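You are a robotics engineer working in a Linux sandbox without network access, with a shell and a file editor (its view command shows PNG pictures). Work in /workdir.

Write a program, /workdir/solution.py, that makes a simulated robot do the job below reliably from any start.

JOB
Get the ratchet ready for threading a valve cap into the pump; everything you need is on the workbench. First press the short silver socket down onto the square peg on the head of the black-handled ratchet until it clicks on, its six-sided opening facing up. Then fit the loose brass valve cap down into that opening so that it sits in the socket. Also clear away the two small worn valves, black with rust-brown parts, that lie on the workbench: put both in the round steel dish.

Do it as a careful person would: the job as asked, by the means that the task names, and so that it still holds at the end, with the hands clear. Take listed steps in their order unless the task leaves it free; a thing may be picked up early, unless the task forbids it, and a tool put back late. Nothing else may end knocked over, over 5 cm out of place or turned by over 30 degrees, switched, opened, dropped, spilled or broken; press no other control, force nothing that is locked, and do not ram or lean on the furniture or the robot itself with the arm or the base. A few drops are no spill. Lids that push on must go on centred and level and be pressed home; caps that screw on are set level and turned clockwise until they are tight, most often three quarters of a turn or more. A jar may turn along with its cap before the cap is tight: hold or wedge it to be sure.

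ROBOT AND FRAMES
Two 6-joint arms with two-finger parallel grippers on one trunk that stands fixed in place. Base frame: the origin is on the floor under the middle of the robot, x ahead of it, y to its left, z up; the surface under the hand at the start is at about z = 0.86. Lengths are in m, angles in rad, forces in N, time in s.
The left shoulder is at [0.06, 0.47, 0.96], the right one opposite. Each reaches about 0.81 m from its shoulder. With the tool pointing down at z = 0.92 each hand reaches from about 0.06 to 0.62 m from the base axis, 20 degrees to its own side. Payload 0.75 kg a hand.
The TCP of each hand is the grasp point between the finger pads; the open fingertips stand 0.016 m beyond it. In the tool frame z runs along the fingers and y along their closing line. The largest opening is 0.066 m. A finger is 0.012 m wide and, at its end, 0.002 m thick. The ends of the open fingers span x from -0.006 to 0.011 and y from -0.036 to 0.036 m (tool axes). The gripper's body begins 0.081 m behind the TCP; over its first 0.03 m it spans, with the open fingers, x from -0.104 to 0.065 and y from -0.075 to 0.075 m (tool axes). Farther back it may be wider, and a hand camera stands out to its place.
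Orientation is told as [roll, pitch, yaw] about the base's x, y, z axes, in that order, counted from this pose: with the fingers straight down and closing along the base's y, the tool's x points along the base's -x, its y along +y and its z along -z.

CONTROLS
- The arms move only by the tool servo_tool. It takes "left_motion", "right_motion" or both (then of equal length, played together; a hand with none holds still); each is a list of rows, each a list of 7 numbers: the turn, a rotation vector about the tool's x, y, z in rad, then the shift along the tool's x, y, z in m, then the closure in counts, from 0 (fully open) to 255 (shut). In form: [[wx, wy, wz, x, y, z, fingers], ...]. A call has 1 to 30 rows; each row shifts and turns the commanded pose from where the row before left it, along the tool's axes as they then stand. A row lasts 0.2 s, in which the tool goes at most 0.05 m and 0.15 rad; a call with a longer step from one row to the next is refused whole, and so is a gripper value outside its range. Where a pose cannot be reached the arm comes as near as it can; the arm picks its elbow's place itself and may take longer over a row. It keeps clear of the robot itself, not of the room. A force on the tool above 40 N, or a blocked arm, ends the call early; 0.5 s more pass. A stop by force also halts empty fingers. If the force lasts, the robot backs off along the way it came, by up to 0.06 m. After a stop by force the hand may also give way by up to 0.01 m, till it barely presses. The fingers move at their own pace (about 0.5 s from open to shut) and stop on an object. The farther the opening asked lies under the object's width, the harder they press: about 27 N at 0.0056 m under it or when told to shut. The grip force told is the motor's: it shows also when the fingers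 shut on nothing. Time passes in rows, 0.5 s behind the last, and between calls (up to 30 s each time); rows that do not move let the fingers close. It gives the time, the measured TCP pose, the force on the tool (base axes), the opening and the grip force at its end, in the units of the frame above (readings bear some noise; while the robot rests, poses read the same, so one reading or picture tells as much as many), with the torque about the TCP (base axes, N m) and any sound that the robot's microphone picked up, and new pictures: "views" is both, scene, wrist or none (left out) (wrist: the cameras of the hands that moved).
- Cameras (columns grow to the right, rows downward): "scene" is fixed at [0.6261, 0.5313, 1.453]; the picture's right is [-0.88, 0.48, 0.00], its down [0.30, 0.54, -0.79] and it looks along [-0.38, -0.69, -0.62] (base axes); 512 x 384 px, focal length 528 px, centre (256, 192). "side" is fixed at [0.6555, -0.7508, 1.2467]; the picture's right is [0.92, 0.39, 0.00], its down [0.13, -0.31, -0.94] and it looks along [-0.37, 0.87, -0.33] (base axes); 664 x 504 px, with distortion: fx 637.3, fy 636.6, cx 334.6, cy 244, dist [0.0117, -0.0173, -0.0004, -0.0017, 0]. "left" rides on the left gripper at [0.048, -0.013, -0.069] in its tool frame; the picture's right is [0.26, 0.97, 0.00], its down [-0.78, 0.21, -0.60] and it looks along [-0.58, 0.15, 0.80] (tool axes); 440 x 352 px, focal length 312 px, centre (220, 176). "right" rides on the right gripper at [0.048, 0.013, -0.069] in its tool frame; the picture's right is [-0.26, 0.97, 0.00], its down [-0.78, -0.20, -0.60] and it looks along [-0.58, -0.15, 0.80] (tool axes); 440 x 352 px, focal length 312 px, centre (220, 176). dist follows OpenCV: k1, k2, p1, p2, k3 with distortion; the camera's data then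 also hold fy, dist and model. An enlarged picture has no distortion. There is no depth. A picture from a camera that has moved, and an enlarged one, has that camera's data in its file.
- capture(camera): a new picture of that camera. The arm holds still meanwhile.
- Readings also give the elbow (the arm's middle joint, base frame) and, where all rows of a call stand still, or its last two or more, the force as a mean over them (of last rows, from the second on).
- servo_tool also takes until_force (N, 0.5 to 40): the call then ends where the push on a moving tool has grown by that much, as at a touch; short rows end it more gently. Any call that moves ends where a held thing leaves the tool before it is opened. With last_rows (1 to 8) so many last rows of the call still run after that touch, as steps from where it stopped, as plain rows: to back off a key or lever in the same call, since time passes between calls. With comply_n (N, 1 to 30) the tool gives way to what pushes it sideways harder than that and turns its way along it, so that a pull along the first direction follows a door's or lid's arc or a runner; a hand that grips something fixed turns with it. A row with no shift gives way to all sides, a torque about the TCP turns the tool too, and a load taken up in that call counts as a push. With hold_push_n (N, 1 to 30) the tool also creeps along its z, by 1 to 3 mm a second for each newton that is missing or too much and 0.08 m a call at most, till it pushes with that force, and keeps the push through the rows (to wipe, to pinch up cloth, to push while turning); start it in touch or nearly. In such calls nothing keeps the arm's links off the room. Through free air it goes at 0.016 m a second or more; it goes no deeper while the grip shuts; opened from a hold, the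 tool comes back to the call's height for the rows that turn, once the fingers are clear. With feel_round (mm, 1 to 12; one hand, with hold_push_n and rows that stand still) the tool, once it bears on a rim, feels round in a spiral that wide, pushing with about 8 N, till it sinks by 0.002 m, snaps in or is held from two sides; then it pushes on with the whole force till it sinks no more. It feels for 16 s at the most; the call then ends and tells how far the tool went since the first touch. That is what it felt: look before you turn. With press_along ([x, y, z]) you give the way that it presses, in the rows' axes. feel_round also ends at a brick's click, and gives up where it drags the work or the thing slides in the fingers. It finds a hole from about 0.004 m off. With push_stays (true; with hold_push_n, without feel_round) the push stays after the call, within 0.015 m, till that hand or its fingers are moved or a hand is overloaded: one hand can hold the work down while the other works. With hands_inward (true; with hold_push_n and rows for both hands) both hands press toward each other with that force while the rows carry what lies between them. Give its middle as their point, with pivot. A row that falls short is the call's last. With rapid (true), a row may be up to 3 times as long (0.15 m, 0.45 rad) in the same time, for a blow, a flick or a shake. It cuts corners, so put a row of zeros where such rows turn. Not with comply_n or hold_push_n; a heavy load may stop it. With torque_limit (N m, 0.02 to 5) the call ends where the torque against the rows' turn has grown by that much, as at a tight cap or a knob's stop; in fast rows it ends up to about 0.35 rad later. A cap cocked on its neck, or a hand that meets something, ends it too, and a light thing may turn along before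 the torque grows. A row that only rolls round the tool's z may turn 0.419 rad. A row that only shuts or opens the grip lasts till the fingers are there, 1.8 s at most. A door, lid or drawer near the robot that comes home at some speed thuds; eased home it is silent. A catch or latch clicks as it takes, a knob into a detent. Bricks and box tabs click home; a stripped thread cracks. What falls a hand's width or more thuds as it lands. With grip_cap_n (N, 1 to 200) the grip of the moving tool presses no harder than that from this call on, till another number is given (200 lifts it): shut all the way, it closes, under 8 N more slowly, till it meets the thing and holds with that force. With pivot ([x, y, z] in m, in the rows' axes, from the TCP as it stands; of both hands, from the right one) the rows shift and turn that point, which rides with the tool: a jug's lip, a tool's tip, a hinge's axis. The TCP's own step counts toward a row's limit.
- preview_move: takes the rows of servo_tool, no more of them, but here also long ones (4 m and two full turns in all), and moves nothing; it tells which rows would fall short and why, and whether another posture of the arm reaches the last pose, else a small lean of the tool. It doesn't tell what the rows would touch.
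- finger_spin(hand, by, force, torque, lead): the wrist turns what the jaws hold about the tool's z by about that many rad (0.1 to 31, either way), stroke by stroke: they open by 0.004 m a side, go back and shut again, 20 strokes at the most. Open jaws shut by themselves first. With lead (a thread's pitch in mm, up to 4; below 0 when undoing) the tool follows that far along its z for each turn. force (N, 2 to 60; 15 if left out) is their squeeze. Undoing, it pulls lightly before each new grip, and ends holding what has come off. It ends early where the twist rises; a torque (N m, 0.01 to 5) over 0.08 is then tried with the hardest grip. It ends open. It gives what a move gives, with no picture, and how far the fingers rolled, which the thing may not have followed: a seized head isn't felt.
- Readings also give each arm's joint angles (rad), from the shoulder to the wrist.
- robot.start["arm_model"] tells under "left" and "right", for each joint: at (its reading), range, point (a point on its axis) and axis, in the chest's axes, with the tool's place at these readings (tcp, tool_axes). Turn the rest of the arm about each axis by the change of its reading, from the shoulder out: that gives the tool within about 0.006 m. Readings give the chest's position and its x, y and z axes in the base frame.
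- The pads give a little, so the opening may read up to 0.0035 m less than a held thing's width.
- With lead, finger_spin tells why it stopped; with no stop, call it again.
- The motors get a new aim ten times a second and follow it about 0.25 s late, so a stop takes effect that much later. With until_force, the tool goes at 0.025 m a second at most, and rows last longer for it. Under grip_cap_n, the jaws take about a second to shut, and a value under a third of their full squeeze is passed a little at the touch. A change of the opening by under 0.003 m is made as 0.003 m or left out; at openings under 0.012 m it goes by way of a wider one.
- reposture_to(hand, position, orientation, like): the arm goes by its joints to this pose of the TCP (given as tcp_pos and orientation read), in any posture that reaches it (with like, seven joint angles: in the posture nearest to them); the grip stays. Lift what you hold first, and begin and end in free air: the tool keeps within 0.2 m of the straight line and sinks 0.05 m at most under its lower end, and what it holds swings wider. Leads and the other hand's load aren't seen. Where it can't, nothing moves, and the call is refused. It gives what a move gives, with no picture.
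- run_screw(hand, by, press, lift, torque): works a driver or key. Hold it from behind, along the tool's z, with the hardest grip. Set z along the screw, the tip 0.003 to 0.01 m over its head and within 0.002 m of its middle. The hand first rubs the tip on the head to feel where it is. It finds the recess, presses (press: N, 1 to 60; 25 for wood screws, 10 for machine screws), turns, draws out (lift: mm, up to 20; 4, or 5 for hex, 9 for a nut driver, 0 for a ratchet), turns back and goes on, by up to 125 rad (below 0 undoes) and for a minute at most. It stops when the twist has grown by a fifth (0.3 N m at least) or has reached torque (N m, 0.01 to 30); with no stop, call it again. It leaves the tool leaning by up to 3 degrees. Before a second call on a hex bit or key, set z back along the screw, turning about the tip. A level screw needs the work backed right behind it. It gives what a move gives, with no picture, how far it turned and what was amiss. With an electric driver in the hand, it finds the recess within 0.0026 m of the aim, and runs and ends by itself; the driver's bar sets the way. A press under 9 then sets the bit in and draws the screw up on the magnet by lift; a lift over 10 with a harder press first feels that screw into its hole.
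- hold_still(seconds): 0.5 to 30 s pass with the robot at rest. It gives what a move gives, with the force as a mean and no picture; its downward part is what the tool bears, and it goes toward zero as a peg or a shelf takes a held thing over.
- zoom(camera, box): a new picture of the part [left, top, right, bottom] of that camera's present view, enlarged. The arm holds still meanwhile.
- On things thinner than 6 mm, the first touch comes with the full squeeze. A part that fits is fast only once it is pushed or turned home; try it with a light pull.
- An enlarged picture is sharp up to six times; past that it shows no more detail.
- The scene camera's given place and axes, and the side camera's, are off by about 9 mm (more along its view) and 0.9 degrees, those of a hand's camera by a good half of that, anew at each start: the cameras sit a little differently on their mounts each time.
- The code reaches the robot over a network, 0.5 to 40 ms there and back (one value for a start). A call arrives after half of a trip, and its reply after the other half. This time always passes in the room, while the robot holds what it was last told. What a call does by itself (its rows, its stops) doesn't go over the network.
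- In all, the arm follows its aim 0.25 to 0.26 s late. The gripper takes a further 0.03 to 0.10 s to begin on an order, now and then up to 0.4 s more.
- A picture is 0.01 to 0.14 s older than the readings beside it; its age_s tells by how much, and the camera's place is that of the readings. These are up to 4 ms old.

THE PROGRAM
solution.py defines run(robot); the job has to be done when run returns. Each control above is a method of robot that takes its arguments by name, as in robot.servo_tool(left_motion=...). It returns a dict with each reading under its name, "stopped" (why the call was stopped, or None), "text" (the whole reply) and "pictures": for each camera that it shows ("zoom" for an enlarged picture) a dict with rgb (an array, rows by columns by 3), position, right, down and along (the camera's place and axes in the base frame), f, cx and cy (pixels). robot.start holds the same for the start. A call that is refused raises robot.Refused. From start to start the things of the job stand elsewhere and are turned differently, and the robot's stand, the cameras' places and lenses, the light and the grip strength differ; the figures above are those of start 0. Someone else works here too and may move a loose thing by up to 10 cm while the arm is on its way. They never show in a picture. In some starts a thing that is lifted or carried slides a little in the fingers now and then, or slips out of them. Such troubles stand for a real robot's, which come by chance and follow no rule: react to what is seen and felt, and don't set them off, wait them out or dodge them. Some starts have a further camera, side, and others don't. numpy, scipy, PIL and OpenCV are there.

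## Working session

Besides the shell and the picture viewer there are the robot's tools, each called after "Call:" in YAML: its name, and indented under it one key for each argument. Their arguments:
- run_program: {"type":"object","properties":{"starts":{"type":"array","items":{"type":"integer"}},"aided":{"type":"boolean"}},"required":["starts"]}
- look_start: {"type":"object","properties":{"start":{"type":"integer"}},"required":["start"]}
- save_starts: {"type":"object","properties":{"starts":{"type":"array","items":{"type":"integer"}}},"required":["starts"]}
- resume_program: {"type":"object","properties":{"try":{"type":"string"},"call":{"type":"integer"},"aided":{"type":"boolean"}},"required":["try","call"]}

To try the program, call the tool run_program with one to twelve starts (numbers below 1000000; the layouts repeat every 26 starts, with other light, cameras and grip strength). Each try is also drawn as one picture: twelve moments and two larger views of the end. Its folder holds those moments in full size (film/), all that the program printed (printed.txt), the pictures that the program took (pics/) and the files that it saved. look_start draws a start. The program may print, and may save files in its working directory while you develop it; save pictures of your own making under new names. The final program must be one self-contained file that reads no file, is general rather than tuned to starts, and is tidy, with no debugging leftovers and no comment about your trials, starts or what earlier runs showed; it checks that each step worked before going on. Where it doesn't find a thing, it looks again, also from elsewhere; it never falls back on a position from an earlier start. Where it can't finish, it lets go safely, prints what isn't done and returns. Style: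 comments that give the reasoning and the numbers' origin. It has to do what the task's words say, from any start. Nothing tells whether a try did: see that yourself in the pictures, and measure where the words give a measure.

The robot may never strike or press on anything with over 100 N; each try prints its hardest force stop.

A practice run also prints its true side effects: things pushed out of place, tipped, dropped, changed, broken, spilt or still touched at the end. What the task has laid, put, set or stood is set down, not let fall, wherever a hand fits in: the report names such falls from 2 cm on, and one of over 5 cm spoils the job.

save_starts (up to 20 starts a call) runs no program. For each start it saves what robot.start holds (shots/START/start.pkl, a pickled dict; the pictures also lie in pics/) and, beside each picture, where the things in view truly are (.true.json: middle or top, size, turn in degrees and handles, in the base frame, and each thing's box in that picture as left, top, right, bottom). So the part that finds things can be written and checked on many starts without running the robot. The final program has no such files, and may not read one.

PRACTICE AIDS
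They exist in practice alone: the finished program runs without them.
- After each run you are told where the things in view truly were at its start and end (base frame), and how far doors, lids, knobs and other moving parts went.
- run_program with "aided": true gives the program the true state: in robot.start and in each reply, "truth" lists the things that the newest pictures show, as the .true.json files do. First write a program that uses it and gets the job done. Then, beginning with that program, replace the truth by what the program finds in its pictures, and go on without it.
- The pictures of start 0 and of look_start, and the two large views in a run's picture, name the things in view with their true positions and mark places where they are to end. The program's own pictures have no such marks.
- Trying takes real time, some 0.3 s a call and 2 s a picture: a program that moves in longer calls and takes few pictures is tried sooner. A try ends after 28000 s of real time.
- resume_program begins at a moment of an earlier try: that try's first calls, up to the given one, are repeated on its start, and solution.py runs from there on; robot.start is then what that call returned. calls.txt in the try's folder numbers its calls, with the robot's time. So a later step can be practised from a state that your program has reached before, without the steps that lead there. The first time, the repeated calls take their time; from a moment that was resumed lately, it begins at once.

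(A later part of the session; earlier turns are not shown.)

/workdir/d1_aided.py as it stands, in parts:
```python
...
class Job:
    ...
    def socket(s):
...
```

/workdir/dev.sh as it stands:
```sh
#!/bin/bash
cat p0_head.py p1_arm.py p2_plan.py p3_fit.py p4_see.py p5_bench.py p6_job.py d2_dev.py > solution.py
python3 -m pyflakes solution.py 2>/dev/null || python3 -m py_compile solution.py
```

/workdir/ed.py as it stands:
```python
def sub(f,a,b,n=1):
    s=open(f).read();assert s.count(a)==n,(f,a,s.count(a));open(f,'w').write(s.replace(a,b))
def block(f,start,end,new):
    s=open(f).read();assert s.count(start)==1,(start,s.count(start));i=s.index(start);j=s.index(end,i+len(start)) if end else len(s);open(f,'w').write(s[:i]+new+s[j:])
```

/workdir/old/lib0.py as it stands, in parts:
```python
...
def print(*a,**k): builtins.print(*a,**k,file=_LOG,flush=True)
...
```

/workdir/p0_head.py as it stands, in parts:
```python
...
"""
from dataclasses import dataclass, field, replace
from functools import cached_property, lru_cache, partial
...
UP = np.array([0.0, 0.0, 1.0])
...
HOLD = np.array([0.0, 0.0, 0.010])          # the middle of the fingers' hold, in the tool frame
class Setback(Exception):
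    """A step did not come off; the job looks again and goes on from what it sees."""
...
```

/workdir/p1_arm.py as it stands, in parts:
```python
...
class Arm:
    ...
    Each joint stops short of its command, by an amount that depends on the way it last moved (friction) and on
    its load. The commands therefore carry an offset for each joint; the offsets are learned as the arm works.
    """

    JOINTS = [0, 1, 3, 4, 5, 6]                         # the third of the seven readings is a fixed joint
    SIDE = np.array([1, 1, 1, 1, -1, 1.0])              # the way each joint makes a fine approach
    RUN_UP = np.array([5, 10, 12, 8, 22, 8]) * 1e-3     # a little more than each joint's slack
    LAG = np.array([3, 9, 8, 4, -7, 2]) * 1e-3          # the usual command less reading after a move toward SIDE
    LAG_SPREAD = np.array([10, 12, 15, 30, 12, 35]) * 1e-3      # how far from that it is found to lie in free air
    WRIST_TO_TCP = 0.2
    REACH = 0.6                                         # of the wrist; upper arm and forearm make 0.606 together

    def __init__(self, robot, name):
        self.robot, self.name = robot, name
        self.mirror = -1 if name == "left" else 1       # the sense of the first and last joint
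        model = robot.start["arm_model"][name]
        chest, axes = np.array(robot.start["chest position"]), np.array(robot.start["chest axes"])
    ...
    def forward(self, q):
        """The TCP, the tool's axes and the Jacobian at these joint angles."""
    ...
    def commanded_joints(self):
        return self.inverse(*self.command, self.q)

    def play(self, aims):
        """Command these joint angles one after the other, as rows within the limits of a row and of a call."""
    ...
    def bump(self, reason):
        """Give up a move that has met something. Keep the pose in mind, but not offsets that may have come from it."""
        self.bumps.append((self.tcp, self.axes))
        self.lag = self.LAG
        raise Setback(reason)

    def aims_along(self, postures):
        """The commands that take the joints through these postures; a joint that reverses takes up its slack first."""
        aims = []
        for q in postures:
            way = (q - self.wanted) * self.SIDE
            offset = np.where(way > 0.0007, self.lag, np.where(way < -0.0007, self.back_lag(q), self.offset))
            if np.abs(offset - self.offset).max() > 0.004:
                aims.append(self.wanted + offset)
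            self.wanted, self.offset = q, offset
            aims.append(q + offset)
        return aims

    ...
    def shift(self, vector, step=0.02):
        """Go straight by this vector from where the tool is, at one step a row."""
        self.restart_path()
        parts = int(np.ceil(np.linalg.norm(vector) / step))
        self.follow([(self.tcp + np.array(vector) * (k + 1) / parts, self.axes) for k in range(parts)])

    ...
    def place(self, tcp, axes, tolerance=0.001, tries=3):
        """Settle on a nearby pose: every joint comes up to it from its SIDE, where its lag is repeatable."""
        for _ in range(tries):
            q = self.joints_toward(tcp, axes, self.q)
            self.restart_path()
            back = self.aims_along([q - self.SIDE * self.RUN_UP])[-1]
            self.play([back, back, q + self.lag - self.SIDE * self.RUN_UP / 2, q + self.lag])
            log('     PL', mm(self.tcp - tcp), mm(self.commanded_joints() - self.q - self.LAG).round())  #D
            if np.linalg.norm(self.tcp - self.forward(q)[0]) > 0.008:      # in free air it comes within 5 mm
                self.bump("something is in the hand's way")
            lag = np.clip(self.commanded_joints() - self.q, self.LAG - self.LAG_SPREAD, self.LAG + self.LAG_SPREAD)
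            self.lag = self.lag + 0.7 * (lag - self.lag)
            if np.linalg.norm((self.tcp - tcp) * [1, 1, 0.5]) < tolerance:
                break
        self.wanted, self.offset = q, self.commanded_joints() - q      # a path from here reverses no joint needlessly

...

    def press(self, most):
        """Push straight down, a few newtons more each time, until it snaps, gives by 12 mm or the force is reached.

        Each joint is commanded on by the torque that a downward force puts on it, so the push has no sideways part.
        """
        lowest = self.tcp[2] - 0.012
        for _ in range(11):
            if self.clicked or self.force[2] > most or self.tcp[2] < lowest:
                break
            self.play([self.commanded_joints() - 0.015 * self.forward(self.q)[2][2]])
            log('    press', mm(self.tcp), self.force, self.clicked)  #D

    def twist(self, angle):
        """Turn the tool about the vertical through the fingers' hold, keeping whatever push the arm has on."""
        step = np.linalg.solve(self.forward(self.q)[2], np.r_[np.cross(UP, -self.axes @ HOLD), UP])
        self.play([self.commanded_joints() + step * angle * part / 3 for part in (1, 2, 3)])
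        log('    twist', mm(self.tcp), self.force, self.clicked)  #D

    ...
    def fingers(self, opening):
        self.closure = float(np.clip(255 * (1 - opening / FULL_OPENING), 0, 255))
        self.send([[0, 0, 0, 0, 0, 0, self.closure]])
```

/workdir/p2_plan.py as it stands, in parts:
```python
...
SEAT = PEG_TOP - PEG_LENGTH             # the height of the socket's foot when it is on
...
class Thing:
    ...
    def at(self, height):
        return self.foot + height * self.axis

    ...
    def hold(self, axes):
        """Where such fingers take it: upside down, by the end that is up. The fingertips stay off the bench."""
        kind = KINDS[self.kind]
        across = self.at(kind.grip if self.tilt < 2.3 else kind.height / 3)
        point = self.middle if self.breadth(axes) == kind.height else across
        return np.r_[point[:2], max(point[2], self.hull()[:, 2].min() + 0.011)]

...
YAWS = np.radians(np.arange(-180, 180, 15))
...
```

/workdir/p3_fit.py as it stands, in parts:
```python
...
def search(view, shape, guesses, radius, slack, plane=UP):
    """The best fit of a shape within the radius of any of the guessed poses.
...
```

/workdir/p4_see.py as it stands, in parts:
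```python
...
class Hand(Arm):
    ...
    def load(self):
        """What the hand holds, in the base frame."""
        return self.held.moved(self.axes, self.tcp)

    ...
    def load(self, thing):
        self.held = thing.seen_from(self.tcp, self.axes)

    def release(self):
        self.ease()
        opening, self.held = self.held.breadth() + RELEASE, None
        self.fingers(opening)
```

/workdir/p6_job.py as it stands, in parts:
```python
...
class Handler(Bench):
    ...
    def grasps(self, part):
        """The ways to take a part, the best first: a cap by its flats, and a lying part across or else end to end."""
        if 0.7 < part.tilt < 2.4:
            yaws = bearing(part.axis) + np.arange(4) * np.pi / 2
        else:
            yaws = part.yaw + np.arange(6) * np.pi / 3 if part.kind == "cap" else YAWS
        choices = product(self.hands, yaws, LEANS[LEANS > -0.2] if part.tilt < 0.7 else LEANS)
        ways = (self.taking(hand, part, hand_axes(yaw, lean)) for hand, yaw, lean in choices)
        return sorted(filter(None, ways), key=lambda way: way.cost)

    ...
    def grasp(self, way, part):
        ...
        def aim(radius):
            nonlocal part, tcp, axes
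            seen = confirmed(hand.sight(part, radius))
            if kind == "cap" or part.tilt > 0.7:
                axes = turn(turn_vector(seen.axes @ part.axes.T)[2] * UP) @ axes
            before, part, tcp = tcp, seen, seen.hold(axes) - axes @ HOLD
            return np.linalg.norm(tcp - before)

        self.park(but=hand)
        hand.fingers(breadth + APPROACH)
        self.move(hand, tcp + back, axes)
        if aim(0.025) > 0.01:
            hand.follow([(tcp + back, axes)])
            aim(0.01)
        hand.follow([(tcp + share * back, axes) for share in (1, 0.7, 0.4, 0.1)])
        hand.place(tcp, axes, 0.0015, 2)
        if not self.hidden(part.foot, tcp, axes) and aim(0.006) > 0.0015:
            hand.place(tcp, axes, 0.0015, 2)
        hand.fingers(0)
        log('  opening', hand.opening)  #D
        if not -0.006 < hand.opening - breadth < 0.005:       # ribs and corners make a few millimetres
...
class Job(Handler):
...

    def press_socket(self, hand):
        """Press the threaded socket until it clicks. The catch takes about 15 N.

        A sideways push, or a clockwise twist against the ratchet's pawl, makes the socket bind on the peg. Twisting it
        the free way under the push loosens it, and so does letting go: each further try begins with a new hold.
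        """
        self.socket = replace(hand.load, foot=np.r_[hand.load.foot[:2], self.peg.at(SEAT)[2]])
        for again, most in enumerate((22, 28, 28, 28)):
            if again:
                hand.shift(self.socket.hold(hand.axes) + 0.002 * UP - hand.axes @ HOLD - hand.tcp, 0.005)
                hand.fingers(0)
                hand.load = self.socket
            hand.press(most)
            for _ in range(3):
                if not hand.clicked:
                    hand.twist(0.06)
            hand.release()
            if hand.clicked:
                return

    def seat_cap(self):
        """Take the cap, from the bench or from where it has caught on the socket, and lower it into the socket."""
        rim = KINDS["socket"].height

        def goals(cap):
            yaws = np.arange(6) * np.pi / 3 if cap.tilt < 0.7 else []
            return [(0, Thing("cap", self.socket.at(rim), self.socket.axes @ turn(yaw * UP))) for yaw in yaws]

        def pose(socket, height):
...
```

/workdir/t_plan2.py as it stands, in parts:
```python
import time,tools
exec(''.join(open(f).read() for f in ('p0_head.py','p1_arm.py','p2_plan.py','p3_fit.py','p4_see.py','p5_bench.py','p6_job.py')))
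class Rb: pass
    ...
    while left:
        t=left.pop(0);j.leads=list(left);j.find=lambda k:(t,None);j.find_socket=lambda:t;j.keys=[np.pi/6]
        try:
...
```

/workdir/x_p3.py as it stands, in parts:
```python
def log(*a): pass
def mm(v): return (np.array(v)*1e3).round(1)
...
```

```bash
cd /workdir && cat > t_aim.py <<'E'
import glob,re,numpy as np
R=[]
for f in sorted(glob.glob('runs/0[56]*_start*/log.txt')):
    st=0
    for l in open(f):
        m=re.search(r'fetch (\w+)\((-?\d+),(-?\d+),(-?\d+)',l)
        if m: p=np.array(m.groups()[1:],float);st=1;k=m.group(1);continue
        m=re.search(r'locate \w+\((-?\d+),(-?\d+),(-?\d+) .* s([\d.]+)\)',l)
        if m and st:
            st+=1
            if st==3:
                q=np.array(m.groups()[:3],float);st=0
                if float(m.group(4))>0.42: R.append((np.linalg.norm(q-p),k,f.split('/')[1],l.split()[0]))
        if 'SETBACK' in l: st=0
R.sort();d=np.array([r[0] for r in R]);print(len(d),np.percentile(d,[50,90,99]).round(1));print([(round(r[0]),*r[1:]) for r in R[-12:]])
E
python3 t_aim.py
```

```text
520 [ 6.5 12.7 20.9]
[(18, 'valve', '060_start120', '249'), (18, 'cap', '064_start172', '259'), (19, 'valve', '061_start134', '222'), (20, 'cap', '065_start172', '361'), (20, 'valve', '050_start32', '190'), (21, 'valve', '061_start131', '224'), (21, 'valve', '057_start53', '218'), (21, 'valve', '065_start172', '562'), (22, 'cap', '064_start172', '409'), (26, 'cap', '062_start146', '998'), (57, 'valve', '057_start56', '180'), (58, 'valve', '064_start165', '435')]
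```

```bash
cd /workdir && mkdir -p old/v065 && cp p*.py old/v065/ && python3 - <<'E'
from ed import *
sub('p1_arm.py',"LAG_SPREAD = np.array([10, 12, 15, 30, 12, 35])","LAG_SPREAD = np.array([10, 20, 20, 30, 14, 35])")
sub('p1_arm.py','''            if np.linalg.norm(self.tcp - self.forward(q)[0]) > 0.008:      # in free air it comes within 5 mm
                self.bump("something is in the hand's way")
''','')
sub('p1_arm.py','''                break
        self.wanted, self.offset = q,''','''                break
        if np.linalg.norm(self.tcp - self.forward(q)[0]) > 0.008:       # in free air a second try comes within 4 mm
            self.bump("something is in the hand's way")
        self.wanted, self.offset = q,''')
block('p1_arm.py','    def press(self, most):','    def twist(','''    def press(self, most, lowest):
        """Push straight down, a few newtons more each time, until it snaps or the force or the height is reached.

        Each joint is commanded on by the torque that a downward force puts on it, so the push has no sideways part.
        """
        for _ in range(11):
            if self.clicked or self.force[2] > most or self.tcp[2] < lowest:
                break
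            self.play([self.commanded_joints() - 0.015 * self.forward(self.q)[2][2]])
            log('    press', mm(self.tcp), self.force, self.clicked)  #D

''')
sub('p0_head.py','from dataclasses','from contextlib import suppress\nfrom dataclasses')
block('p6_job.py','    def press_socket(self, hand):','    def seat_cap(','''    def press_socket(self, hand):
        """Press the threaded socket until it clicks. The catch takes about 15 N, which reads as about 20.

        A sideways push, or a clockwise twist against the ratchet's pawl, makes the socket bind on the peg. Twisting it
        the free way under the push loosens it, and so does letting go: each further try begins with a new hold.
        """
        self.socket = replace(hand.load, foot=np.r_[hand.load.foot[:2], self.peg.at(SEAT)[2]])
        for again in range(4):
            if again:
                hand.shift(self.socket.hold(hand.axes) + 0.002 * UP - hand.axes @ HOLD - hand.tcp, 0.005)
                hand.fingers(0)
                hand.load = self.socket
            lowest = hand.tcp[2] - 0.012    # by then the fingers are sliding down the socket
            with suppress(Setback):         # after a stop it is let go too: carried off, it would take the ratchet along
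                hand.press(22, lowest)
                for _ in range(3):
                    if not hand.clicked:
                        hand.twist(0.06)
                        hand.press(25, lowest)
            hand.release()
            if hand.clicked:
                return

''')
sub('p6_job.py','''        """The ways to take a part, the best first: a cap by its flats, and a lying part across or else end to end."""
''','''        """The ways to take a part, the best first; a lying one is taken across or else from end to end.

        A cap is taken by its flats, and a socket over those of its opening: over the corners it turns and slides.
        """
''')
sub('p6_job.py','''part.yaw + np.arange(6) * np.pi / 3 if part.kind == "cap" else YAWS''','''YAWS if part.kind == "valve" else part.yaw + np.arange(6) * np.pi / 3''')
sub('p6_job.py','''if kind == "cap" or part.tilt > 0.7:''','''if kind != "valve" or part.tilt > 0.7:''')
sub('p6_job.py','''        if aim(0.025) > 0.01:
''','''        error = aim(0.025)
        if error > 0.03:        # more than two looks differ by, and enough to use up the room planned for the hand
            raise Setback(f"the {kind} has been moved")
        if error > 0.01:
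''')
E
grep -n "\.press(\|LAG" p*.py | cut -c1-140; sed -i 's/j.find_socket=lambda:t;j.keys=\[np.pi\/6\]/j.find_socket=lambda:t;j.keys=[np.pi\/6]/' t_plan2.py; time python3 t_plan2.py
```

```text
p1_arm.py:13:    LAG = np.array([3, 9, 8, 4, -7, 2]) * 1e-3          # the usual command less reading after a move toward SIDE
p1_arm.py:14:    LAG_SPREAD = np.array([10, 20, 20, 30, 14, 35]) * 1e-3      # how far from that it is found to lie in free air
p1_arm.py:31:        self.lag = self.LAG
p1_arm.py:146:        self.lag = self.LAG
p1_arm.py:206:            log('     PL', mm(self.tcp - tcp), mm(self.commanded_joints() - self.q - self.LAG).round())  #D
p1_arm.py:207:            lag = np.clip(self.commanded_joints() - self.q, self.LAG - self.LAG_SPREAD, self.LAG + self.LAG_SPREAD)
p6_job.py:370:                hand.press(22, lowest)
p6_job.py:374:                        hand.press(25, lowest)
0 l18/15 c1 | l-52/30 c1 | r45/15 c0 | r-255/38 c8 3.3s
1 l-70/22 c0 | l-34/22 c0 | r45/15 c0 | r45/30 c3 2.5s
2 l-52/15 c0 | l-57/15 c0 | r60/15 c1 | r90/43 c8 2.9s
3 l-43/15 c0 | r5/38 c2 | r-240/30 c6 | r45/15 c0 2.9s
4 l-28/15 c0 | l-36/15 c0 | r-15/38 c7 | r60/15 c0 2.0s
5 l-62/15 c0 | l-8/15 c0 | r60/15 c0 | r45/30 c1 2.2s
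6 l-34/15 c1 | l-61/15 c0 | r75/15 c0 | r60/48 c11>l-45/15 c8 3.2s
7 l3/15 c0 | l-42/30 c1 | r-255/30 c6 | r60/22 c0 3.3s
8 l-15/15 c0 | l18/5 c2 | r0/30 c6 | r75/22 c0 3.0s
9 l-19/15 c0 | l-17/15 c0 | r75/15 c0 | r-225/30 c12 2.7s
10 l-17/15 c0 | l-57/15 c0 | r-255/22 c1 | r75/48 c13>l-45/15 c8 2.6s
11 l-5/15 c0 | r39/15 c0 | r45/15 c0 | r60/30 c2 2.5s
12 l-46/15 c0 | l-14/15 c0 | r45/15 c0 | r45/22 c0 2.2s
13 l-31/15 c0 | l-27/22 c0 | r60/15 c0 | r75/48 c15>l-45/15 c8 2.0s
14 l-18/22 c1 | l-155/22 c4 | r-255/30 c2 | r45/22 c0 3.0s
15 l-40/15 c0 | r29/22 c0 | r0/30 c4 | r-240/30 c8 3.3s
16 l-58/15 c0 | l-19/15 c0 | r60/22 c0 | r-225/30 c5 2.9s
17 l-40/15 c0 | l-29/15 c0 | l-120/43 c13>l0/5 c9 | r60/48 c9>l-45/15 c7 2.5s
18 l-49/15 c0 | l-39/30 c1 | r60/30 c1 | r45/15 c0 2.3s
19 l-14/15 c0 | l-72/15 c0 | r0/30 c5 | r45/15 c0 2.8s
20 l-6/15 c0 | l-58/30 c1 | r45/15 c0 | r0/38 c6 2.8s
21 l-6/15 c0 | l-52/30 c1 | r45/22 c1 | None>l0/-10 c12 2.3s
22 l-10/15 c0 | l-65/15 c0 | r0/30 c5 | r60/15 c0 2.2s
23 l-44/15 c0 | l-14/15 c0 | r45/15 c0 | r60/30 c1 2.4s
24 l-60/15 c0 | l-50/15 c0 | r-255/30 c2 | r30/30 c2 2.4s
25 l-3/15 c0 | l6/15 c1 | l-45/30 c4 | l-45/43 c9 2.9s
real	1m9.364s
user	1m9.356s
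sys	0m0.060s
```

```bash
cd /workdir && ./dev.sh && cat d3_tip.py >> solution.py && awk 'length>120 && !/#D$/' p*.py
```

```text
            with suppress(Setback):         # after a stop it is let go too: carried off, it would take the ratchet along
```

Call:
run_program:
  starts: [169,177,179,180,181,182]
  aided: true

```text
start 169: the program ran to its end; ended at 443 s after 402 calls; force stops 0; side effects: none; picture: runs/069_start169/film.png
truly, at the start (base frame, m): ratchet wrench drive middle [0.36, -0.008, 0.887], turned to -0.0 degrees (shut 0.0, open 360.0); brass valve cap middle [0.527, 0.161, 0.873], turned -147.0 degrees; wrench socket middle [0.431, 0.244, 0.876], turned 149.0 degrees; worn valve middle [0.363, -0.077, 0.869], turned 117.0 degrees; steel parts dish middle [0.371, -0.21, 0.881], turned 102.0 degrees; worn valve middle [0.457, 0.126, 0.869], turned 106.0 degrees; ratchet wrench reversing dial middle [0.36, -0.008, 0.863], turned to -0.0 degrees (shut 0.0, open 40.0); ratchet wrench middle [0.36, 0.103, 0.874], turned -90.0 degrees; wheel middle [0.593, -0.134, 0.962], turned to -0.0 degrees (shut 0.0, open 360.0); coupler sleeve middle [0.618, 0.168, 1.209], slid to -0.0 (shut 0.0, open 0.005); off button middle [0.616, -0.162, 1.194], slid to -0.0 (shut 0.0, open 0.004); on button middle [0.616, -0.162, 1.214], slid to -0.0 (shut 0.0, open 0.004); flat screwdriver middle [0.552, 0.417, 0.87], turned 1.0 degrees; relief valve middle [0.68, 0.011, 1.144], turned 0.0 degrees; brass blanking plug middle [0.685, 0.033, 1.208], turned 0.0 degrees; torque setting grip middle [0.449, 0.509, 0.874], turned to 0.0 degrees (shut 0.0, open 300.0)
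truly, at the end (base frame, m): ratchet wrench drive middle [0.361, -0.006, 0.887], turned to 0.2 degrees (shut 0.0, open 360.0); brass valve cap middle [0.361, -0.008, 0.91], turned -172.0 degrees; wrench socket middle [0.361, -0.006, 0.898], turned -173.0 degrees; worn valve middle [0.382, -0.184, 0.883], turned 116.0 degrees; steel parts dish middle [0.371, -0.21, 0.881], turned 102.0 degrees; worn valve middle [0.359, -0.231, 0.883], turned 145.0 degrees; ratchet wrench middle [0.361, 0.105, 0.874], turned -90.0 degrees; flat screwdriver middle [0.552, 0.417, 0.87], turned 1.0 degrees; off button middle [0.616, -0.162, 1.194], slid to -0.0 (shut 0.0, open 0.004); on button middle [0.616, -0.162, 1.214], slid to -0.0 (shut 0.0, open 0.004); coupler sleeve middle [0.618, 0.168, 1.209], slid to -0.0 (shut 0.0, open 0.005); torque setting grip middle [0.449, 0.509, 0.874], turned to 0.0 degrees (shut 0.0, open 300.0); wheel middle [0.593, -0.134, 0.962], turned to -0.0 degrees (shut 0.0, open 360.0); ratchet wrench reversing dial middle [0.361, -0.006, 0.863], turned to 0.2 degrees (shut 0.0, open 40.0); warning tag middle [0.689, -0.306, 1.099], turned to -0.0 degrees (shut 0.0, open 80.0); long-nose pliers middle [0.453, 0.587, 0.866], turned 8.0 degrees
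truly, parts that move: ratchet wrench drive turns from 0 (shut) to 360 (open) degrees: -0 at the start, -0.1 to 0.2 on the way, 0.2 at the end; ratchet wrench reversing dial turns from 0 (shut) to 40 (open) degrees: -0 at the start, -0 to 0.2 on the way, 0.2 at the end; wheel turns from 0 (shut) to 360 (open) degrees: -0 at the start, -0 to -0 on the way, -0 at the end; coupler sleeve slides from 0 (shut) to 5 (open) mm: -0 at the start, -0 to -0 on the way, -0 at the end; off button slides from 0 (shut) to 4 (open) mm: -0 at the start, -0 to -0 on the way, -0 at the end; on button slides from 0 (shut) to 4 (open) mm: -0 at the start, -0 to -0 on the way, -0 at the end; torque setting grip turns from 0 (shut) to 300 (open) degrees: 0 at the start, 0 to 0 on the way, 0 at the end; warning tag turns from 0 (shut) to 80 (open) degrees: -0 at the start, -0 to -0 on the way, -0 at the end
Done: the socket has clicked on, the cap sits in it, and both valves are in the dish.

start 177: the program ran to its end; ended at 413 s after 399 calls; force stops 0; side effects: none; picture: runs/069_start177/film.png
truly, at the start (base frame, m): ratchet wrench drive middle [0.36, 0.042, 0.887], turned to -0.0 degrees (shut 0.0, open 360.0); brass valve cap middle [0.493, 0.053, 0.873], turned 128.0 degrees; wrench socket middle [0.493, 0.191, 0.876], turned 174.0 degrees; worn valve middle [0.44, 0.01, 0.869], turned -163.0 degrees; steel parts dish middle [0.447, -0.213, 0.881], turned 129.0 degrees; worn valve middle [0.403, 0.198, 0.869], turned -106.0 degrees; ratchet wrench middle [0.36, 0.153, 0.874], turned -90.0 degrees; wheel middle [0.593, -0.084, 0.962], turned to -0.0 degrees (shut 0.0, open 360.0); coupler sleeve middle [0.618, 0.218, 1.209], slid to -0.0 (shut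 0.0, open 0.005); off button middle [0.616, -0.112, 1.194], slid to -0.0 (shut 0.0, open 0.004); on button middle [0.616, -0.112, 1.214], slid to -0.0 (shut 0.0, open 0.004); relief valve middle [0.68, 0.061, 1.144], turned 0.0 degrees; flat screwdriver middle [0.552, 0.468, 0.87], turned 1.0 degrees; brass blanking plug middle [0.685, 0.083, 1.208], turned 0.0 degrees; pressure knob middle [0.689, 0.218, 1.279], turned to 0.0 degrees (shut 0.0, open 330.0); warning tag middle [0.689, -0.255, 1.099], turned to -0.0 degrees (shut 0.0, open 80.0)
truly, at the end (base frame, m): ratchet wrench drive middle [0.365, 0.036, 0.887], turned to -0.1 degrees (shut 0.0, open 360.0); brass valve cap middle [0.364, 0.038, 0.91], turned 95.0 degrees; wrench socket middle [0.365, 0.036, 0.898], turned 97.0 degrees; worn valve middle [0.471, -0.197, 0.883], turned 165.0 degrees; steel parts dish middle [0.447, -0.213, 0.881], turned 130.0 degrees; worn valve middle [0.439, -0.24, 0.883], turned 165.0 degrees; ratchet wrench middle [0.362, 0.147, 0.874], turned -89.0 degrees; coupler sleeve middle [0.618, 0.218, 1.209], slid to -0.0 (shut 0.0, open 0.005); ratchet wrench reversing dial middle [0.365, 0.036, 0.863], turned to 1.7 degrees (shut 0.0, open 40.0); off button middle [0.616, -0.112, 1.194], slid to -0.0 (shut 0.0, open 0.004); on button middle [0.616, -0.112, 1.214], slid to -0.0 (shut 0.0, open 0.004); warning tag middle [0.689, -0.255, 1.099], turned to -0.0 degrees (shut 0.0, open 80.0); wheel middle [0.593, -0.084, 0.962], turned to -0.0 degrees (shut 0.0, open 360.0)
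truly, parts that move: ratchet wrench drive turns from 0 (shut) to 360 (open) degrees: -0 at the start, -0.1 to 1.8 on the way, -0.1 at the end; wheel turns from 0 (shut) to 360 (open) degrees: -0 at the start, -0 to -0 on the way, -0 at the end; coupler sleeve slides from 0 (shut) to 5 (open) mm: -0 at the start, -0 to -0 on the way, -0 at the end; off button slides from 0 (shut) to 4 (open) mm: -0 at the start, -0 to -0 on the way, -0 at the end; on button slides from 0 (shut) to 4 (open) mm: -0 at the start, -0 to -0 on the way, -0 at the end; pressure knob turns from 0 (shut) to 330 (open) degrees: 0 at the start, 0 to 0 on the way, 0 at the end; warning tag turns from 0 (shut) to 80 (open) degrees: -0 at the start, -0 to -0 on the way, -0 at the end; torque setting grip turns from 0 (shut) to 300 (open) degrees: 0 at the start, 0 to 0 on the way, 0 at the end
Done: the socket has clicked on, the cap sits in it, and both valves are in the dish.

start 179: the program ran to its end; ended at 714 s after 631 calls; force stops 0; side effects: none; picture: runs/069_start179/film.png
truly, at the start (base frame, m): ratchet wrench drive middle [0.31, 0.042, 0.887], turned to -0.0 degrees (shut 0.0, open 360.0); brass valve cap middle [0.408, 0.141, 0.873], turned 46.0 degrees; wrench socket middle [0.45, 0.259, 0.876], turned 136.0 degrees; worn valve middle [0.416, -0.054, 0.869], turned -34.0 degrees; steel parts dish middle [0.33, -0.217, 0.881], turned 140.0 degrees; worn valve middle [0.427, 0.055, 0.869], turned -44.0 degrees; ratchet wrench middle [0.31, 0.153, 0.874], turned -90.0 degrees; ratchet wrench reversing dial middle [0.31, 0.042, 0.863], turned to -0.0 degrees (shut 0.0, open 40.0); coupler sleeve middle [0.568, 0.218, 1.209], slid to -0.0 (shut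 0.0, open 0.005); wheel middle [0.543, -0.084, 0.962], turned to -0.0 degrees (shut 0.0, open 360.0); off button middle [0.566, -0.112, 1.194], slid to -0.0 (shut 0.0, open 0.004); on button middle [0.566, -0.112, 1.214], slid to -0.0 (shut 0.0, open 0.004); flat screwdriver middle [0.502, 0.468, 0.87], turned 1.0 degrees; relief valve middle [0.63, 0.061, 1.144], turned 0.0 degrees; pressure knob middle [0.639, 0.218, 1.279], turned to 0.0 degrees (shut 0.0, open 330.0); brass blanking plug middle [0.635, 0.083, 1.208], turned 0.0 degrees
truly, at the end (base frame, m): ratchet wrench drive middle [0.311, 0.039, 0.887], turned to -0.0 degrees (shut 0.0, open 360.0); brass valve cap middle [0.311, 0.037, 0.91], turned 68.0 degrees; wrench socket middle [0.311, 0.039, 0.898], turned 6.0 degrees; worn valve middle [0.34, -0.188, 0.883], turned 2.0 degrees; steel parts dish middle [0.33, -0.217, 0.881], turned 140.0 degrees; worn valve middle [0.317, -0.229, 0.883], turned -42.0 degrees; ratchet wrench middle [0.31, 0.15, 0.874], turned -89.0 degrees; coupler sleeve middle [0.568, 0.218, 1.209], slid to -0.0 (shut 0.0, open 0.005); off button middle [0.566, -0.112, 1.194], slid to -0.0 (shut 0.0, open 0.004); on button middle [0.566, -0.112, 1.214], slid to -0.0 (shut 0.0, open 0.004); flat screwdriver middle [0.502, 0.468, 0.87], turned 1.0 degrees; warning tag middle [0.639, -0.255, 1.099], turned to -0.0 degrees (shut 0.0, open 80.0); ratchet wrench reversing dial middle [0.311, 0.039, 0.863], turned to -0.0 degrees (shut 0.0, open 40.0); wheel middle [0.543, -0.084, 0.962], turned to -0.0 degrees (shut 0.0, open 360.0); pressure knob middle [0.639, 0.218, 1.279], turned to 0.0 degrees (shut 0.0, open 330.0); relief valve middle [0.63, 0.061, 1.144], turned 0.0 degrees
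truly, parts that move: ratchet wrench drive turns from 0 (shut) to 360 (open) degrees: -0 at the start, -0.1 to -0 on the way, -0 at the end; ratchet wrench reversing dial turns from 0 (shut) to 40 (open) degrees: -0 at the start, -0 to 0.2 on the way, -0 at the end; coupler sleeve slides from 0 (shut) to 5 (open) mm: -0 at the start, -0 to -0 on the way, -0 at the end; wheel turns from 0 (shut) to 360 (open) degrees: -0 at the start, -0 to -0 on the way, -0 at the end; off button slides from 0 (shut) to 4 (open) mm: -0 at the start, -0 to -0 on the way, -0 at the end; on button slides from 0 (shut) to 4 (open) mm: -0 at the start, -0 to -0 on the way, -0 at the end; pressure knob turns from 0 (shut) to 330 (open) degrees: 0 at the start, 0 to 0 on the way, 0 at the end; warning tag turns from 0 (shut) to 80 (open) degrees: -0 at the start, -0 to -0 on the way, -0 at the end
Looking again: the socket is not where it was.
Looking again: stopped in row 2 (left hand): the held thing left the tool; the commanded pose is now the measured one.
Looking again: the socket is not where it was.
Done: the socket has clicked on, the cap sits in it, and both valves are in the dish.

start 180: the program ran to its end; ended at 856 s after 663 calls; force stops 0; side effects: socket tipped; picture: runs/069_start180/film.png
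truly, at the start (base frame, m): ratchet wrench drive middle [0.31, -0.008, 0.887], turned to -0.0 degrees (shut 0.0, open 360.0); brass valve cap middle [0.418, 0.093, 0.873], turned -50.0 degrees; wrench socket middle [0.428, 0.183, 0.876], turned 0.0 degrees; worn valve middle [0.37, 0.028, 0.869], turned -122.0 degrees; steel parts dish middle [0.421, -0.208, 0.881], turned -76.0 degrees; worn valve middle [0.474, 0.028, 0.869], turned 37.0 degrees; ratchet wrench middle [0.31, 0.103, 0.874], turned -90.0 degrees; ratchet wrench reversing dial middle [0.31, -0.008, 0.863], turned to -0.0 degrees (shut 0.0, open 40.0); coupler sleeve middle [0.568, 0.168, 1.209], slid to -0.0 (shut 0.0, open 0.005); wheel middle [0.543, -0.134, 0.962], turned to -0.0 degrees (shut 0.0, open 360.0); off button middle [0.566, -0.162, 1.194], slid to -0.0 (shut 0.0, open 0.004); on button middle [0.566, -0.162, 1.214], slid to -0.0 (shut 0.0, open 0.004); flat screwdriver middle [0.502, 0.417, 0.87], turned 1.0 degrees; brass blanking plug middle [0.635, 0.033, 1.208], turned 0.0 degrees; pressure knob middle [0.639, 0.168, 1.279], turned to 0.0 degrees (shut 0.0, open 330.0); torque setting grip middle [0.399, 0.509, 0.874], turned to 0.0 degrees (shut 0.0, open 300.0)
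truly, at the end (base frame, m): ratchet wrench drive middle [0.31, -0.013, 0.887], turned to 0.0 degrees (shut 0.0, open 360.0); brass valve cap middle [0.418, 0.093, 0.873], turned -50.0 degrees; wrench socket middle [0.338, 0.319, 0.874], turned 85.0 degrees; worn valve middle [0.429, -0.168, 0.883], turned -94.0 degrees; steel parts dish middle [0.422, -0.207, 0.881], turned -76.0 degrees; worn valve middle [0.432, -0.218, 0.883], turned 15.0 degrees; ratchet wrench middle [0.311, 0.098, 0.874], turned -91.0 degrees; off button middle [0.566, -0.162, 1.194], slid to -0.0 (shut 0.0, open 0.004); coupler sleeve middle [0.568, 0.168, 1.209], slid to -0.0 (shut 0.0, open 0.005); on button middle [0.566, -0.162, 1.214], slid to -0.0 (shut 0.0, open 0.004); flat screwdriver middle [0.502, 0.417, 0.87], turned 1.0 degrees; wheel middle [0.543, -0.134, 0.962], turned to -0.0 degrees (shut 0.0, open 360.0); warning tag middle [0.639, -0.306, 1.099], turned to -0.0 degrees (shut 0.0, open 80.0); torque setting grip middle [0.399, 0.509, 0.874], turned to 0.0 degrees (shut 0.0, open 300.0); ratchet wrench reversing dial middle [0.31, -0.013, 0.863], turned to 0.7 degrees (shut 0.0, open 40.0); long-nose pliers middle [0.403, 0.587, 0.866], turned 8.0 degrees
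truly, parts that move: ratchet wrench drive turns from 0 (shut) to 360 (open) degrees: -0 at the start, -0 to -0 on the way, 0 at the end; ratchet wrench reversing dial turns from 0 (shut) to 40 (open) degrees: -0 at the start, -0 to 0.7 on the way, 0.7 at the end; coupler sleeve slides from 0 (shut) to 5 (open) mm: -0 at the start, -0 to -0 on the way, -0 at the end; wheel turns from 0 (shut) to 360 (open) degrees: -0 at the start, -0 to -0 on the way, -0 at the end; off button slides from 0 (shut) to 4 (open) mm: -0 at the start, -0 to -0 on the way, -0 at the end; on button slides from 0 (shut) to 4 (open) mm: -0 at the start, -0 to -0 on the way, -0 at the end; pressure knob turns from 0 (shut) to 330 (open) degrees: 0 at the start, 0 to 0 on the way, 0 at the end; torque setting grip turns from 0 (shut) to 300 (open) degrees: 0 at the start, 0 to 0 on the way, 0 at the end
Looking again: stopped in row 12 (left hand): the held thing left the tool; the commanded pose is now the measured one.
Looking again: no tip.
Looking again: no tip.
While letting go: stopped in row 3 (left hand): the held thing left the tool; the commanded pose is now the measured one.
Looking again: stopped in row 16 (left hand): the held thing left the tool; the commanded pose is now the measured one.
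Looking again: no tip.
Looking again: no tip.
Looking again: no tip.
Looking again: no tip.
Looking again: no tip.
Looking again: no tip.
While letting go: stopped in row 1 (left hand): the held thing left the tool; the commanded pose is now the measured one.
Not done: the socket is not on the ratchet, and so the cap is not in it.

start 181: the program ran to its end; ended at 981 s after 789 calls; force stops 0; side effects: socket tipped; picture: runs/069_start181/film.png
truly, at the start (base frame, m): ratchet wrench drive middle [0.31, 0.042, 0.887], turned to -0.0 degrees (shut 0.0, open 360.0); brass valve cap middle [0.261, 0.199, 0.873], turned 66.0 degrees; wrench socket middle [0.397, 0.317, 0.876], turned -3.0 degrees; worn valve middle [0.454, 0.096, 0.869], turned 119.0 degrees; steel parts dish middle [0.35, -0.109, 0.881], turned -43.0 degrees; worn valve middle [0.48, -0.045, 0.869], turned -164.0 degrees; ratchet wrench reversing dial middle [0.31, 0.042, 0.863], turned to -0.0 degrees (shut 0.0, open 40.0); ratchet wrench middle [0.31, 0.153, 0.874], turned -90.0 degrees; coupler sleeve middle [0.568, 0.218, 1.209], slid to -0.0 (shut 0.0, open 0.005); wheel middle [0.543, -0.084, 0.962], turned to -0.0 degrees (shut 0.0, open 360.0); off button middle [0.566, -0.112, 1.194], slid to -0.0 (shut 0.0, open 0.004); on button middle [0.566, -0.112, 1.214], slid to -0.0 (shut 0.0, open 0.004); flat screwdriver middle [0.502, 0.468, 0.87], turned 1.0 degrees; relief valve middle [0.63, 0.061, 1.144], turned 0.0 degrees; torque setting grip middle [0.398, 0.559, 0.874], turned to 0.0 degrees (shut 0.0, open 300.0); pressure knob middle [0.639, 0.218, 1.279], turned to 0.0 degrees (shut 0.0, open 330.0)
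truly, at the end (base frame, m): ratchet wrench drive middle [0.31, 0.042, 0.887], turned to -0.0 degrees (shut 0.0, open 360.0); brass valve cap middle [0.261, 0.199, 0.873], turned 66.0 degrees; wrench socket middle [0.39, 0.283, 0.874], turned 31.0 degrees; worn valve middle [0.356, -0.088, 0.883], turned 92.0 degrees; steel parts dish middle [0.35, -0.109, 0.881], turned -43.0 degrees; worn valve middle [0.347, -0.138, 0.883], turned 143.0 degrees; ratchet wrench middle [0.31, 0.153, 0.874], turned -90.0 degrees; coupler sleeve middle [0.568, 0.218, 1.209], slid to -0.0 (shut 0.0, open 0.005); off button middle [0.566, -0.112, 1.194], slid to -0.0 (shut 0.0, open 0.004); on button middle [0.566, -0.112, 1.214], slid to -0.0 (shut 0.0, open 0.004); flat screwdriver middle [0.502, 0.468, 0.87], turned 1.0 degrees; warning tag middle [0.639, -0.255, 1.099], turned to -0.0 degrees (shut 0.0, open 80.0); ratchet wrench reversing dial middle [0.31, 0.042, 0.863], turned to -0.0 degrees (shut 0.0, open 40.0); wheel middle [0.543, -0.084, 0.962], turned to -0.0 degrees (shut 0.0, open 360.0); torque setting grip middle [0.398, 0.559, 0.874], turned to 0.0 degrees (shut 0.0, open 300.0); pressure knob middle [0.639, 0.218, 1.279], turned to 0.0 degrees (shut 0.0, open 330.0)
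truly, parts that move: ratchet wrench drive turns from 0 (shut) to 360 (open) degrees: -0 at the start, -0 to -0 on the way, -0 at the end; ratchet wrench reversing dial turns from 0 (shut) to 40 (open) degrees: -0 at the start, -0 to -0 on the way, -0 at the end; coupler sleeve slides from 0 (shut) to 5 (open) mm: -0 at the start, -0 to -0 on the way, -0 at the end; wheel turns from 0 (shut) to 360 (open) degrees: -0 at the start, -0 to -0 on the way, -0 at the end; off button slides from 0 (shut) to 4 (open) mm: -0 at the start, -0 to -0 on the way, -0 at the end; on button slides from 0 (shut) to 4 (open) mm: -0 at the start, -0 to -0 on the way, -0 at the end; torque setting grip turns from 0 (shut) to 300 (open) degrees: 0 at the start, 0 to 0 on the way, 0 at the end; pressure knob turns from 0 (shut) to 330 (open) degrees: 0 at the start, 0 to 0 on the way, 0 at the end
Looking again: the socket is not where it was.
Looking again: stopped in row 6 (left hand): the held thing left the tool; the commanded pose is now the measured one.
Looking again: the socket is not where it was.
Looking again: the socket is not where it was.
Looking again: the socket is not where it was.
Looking again: the socket is not where it was.
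Looking again: the socket is not where it was.
Looking again: the socket is not where it was.
Looking again: the socket is not where it was.
Looking again: the socket is not where it was.
Looking again: the dish is not where it was.
Not done: the socket is not on the ratchet, and so the cap is not in it.

start 182: the program ran to its end; ended at 716 s after 539 calls; force stops 0; side effects: socket tipped; picture: runs/069_start182/film.png
truly, at the start (base frame, m): ratchet wrench drive middle [0.36, 0.042, 0.887], turned to -0.0 degrees (shut 0.0, open 360.0); brass valve cap middle [0.516, 0.066, 0.873], turned -172.0 degrees; wrench socket middle [0.417, 0.13, 0.876], turned -42.0 degrees; worn valve middle [0.41, -0.048, 0.869], turned 50.0 degrees; steel parts dish middle [0.414, -0.218, 0.881], turned -31.0 degrees; worn valve middle [0.412, 0.04, 0.869], turned -33.0 degrees; ratchet wrench middle [0.36, 0.153, 0.874], turned -90.0 degrees; ratchet wrench reversing dial middle [0.36, 0.042, 0.863], turned to -0.0 degrees (shut 0.0, open 40.0); wheel middle [0.593, -0.084, 0.962], turned to -0.0 degrees (shut 0.0, open 360.0); off button middle [0.616, -0.112, 1.194], slid to -0.0 (shut 0.0, open 0.004); coupler sleeve middle [0.618, 0.218, 1.209], slid to -0.0 (shut 0.0, open 0.005); on button middle [0.616, -0.112, 1.214], slid to -0.0 (shut 0.0, open 0.004); relief valve middle [0.68, 0.061, 1.144], turned 0.0 degrees; brass blanking plug middle [0.685, 0.083, 1.208], turned 0.0 degrees; warning tag middle [0.689, -0.256, 1.099], turned to -0.0 degrees (shut 0.0, open 80.0)
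truly, at the end (base frame, m): ratchet wrench drive middle [0.359, 0.042, 0.887], turned to 0.0 degrees (shut 0.0, open 360.0); brass valve cap middle [0.516, 0.066, 0.873], turned -172.0 degrees; wrench socket middle [0.413, 0.309, 0.874], turned 25.0 degrees; worn valve middle [0.398, -0.236, 0.883], turned 64.0 degrees; steel parts dish middle [0.414, -0.218, 0.881], turned -31.0 degrees; worn valve middle [0.427, -0.198, 0.883], turned -68.0 degrees; ratchet wrench middle [0.36, 0.153, 0.874], turned -90.0 degrees; coupler sleeve middle [0.618, 0.218, 1.209], slid to -0.0 (shut 0.0, open 0.005); ratchet wrench reversing dial middle [0.359, 0.042, 0.863], turned to 0.0 degrees (shut 0.0, open 40.0); flat screwdriver middle [0.552, 0.467, 0.87], turned 1.0 degrees; off button middle [0.616, -0.112, 1.194], slid to -0.0 (shut 0.0, open 0.004); on button middle [0.616, -0.112, 1.214], slid to -0.0 (shut 0.0, open 0.004); torque setting grip middle [0.449, 0.559, 0.874], turned to 0.0 degrees (shut 0.0, open 300.0); wheel middle [0.593, -0.084, 0.962], turned to -0.0 degrees (shut 0.0, open 360.0); warning tag middle [0.689, -0.256, 1.099], turned to -0.0 degrees (shut 0.0, open 80.0); pressure knob middle [0.689, 0.218, 1.279], turned to 0.0 degrees (shut 0.0, open 330.0)
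truly, parts that move: ratchet wrench drive turns from 0 (shut) to 360 (open) degrees: -0 at the start, -0 to -0 on the way, 0 at the end; ratchet wrench reversing dial turns from 0 (shut) to 40 (open) degrees: -0 at the start, -0 to -0 on the way, 0 at the end; wheel turns from 0 (shut) to 360 (open) degrees: -0 at the start, -0 to -0 on the way, -0 at the end; off button slides from 0 (shut) to 4 (open) mm: -0 at the start, -0 to -0 on the way, -0 at the end; coupler sleeve slides from 0 (shut) to 5 (open) mm: -0 at the start, -0 to -0 on the way, -0 at the end; on button slides from 0 (shut) to 4 (open) mm: -0 at the start, -0 to -0 on the way, -0 at the end; warning tag turns from 0 (shut) to 80 (open) degrees: -0 at the start, -0 to -0 on the way, -0 at the end; pressure knob turns from 0 (shut) to 330 (open) degrees: 0 at the start, 0 to 0 on the way, 0 at the end
Looking again: stopped in row 1 (left hand): the held thing left the tool; the commanded pose is now the measured one.
Looking again: the socket is not where it was.
Looking again: the socket is not where it was.
Looking again: the socket is not where it was.
Looking again: the socket is not where it was.
Looking again: the socket is not where it was.
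Looking again: the socket has been moved.
Looking again: the socket is not where it was.
Looking again: the socket has been moved.
Looking again: the socket is not where it was.
Not done: the socket is not on the ratchet, and so the cap is not in it.
```

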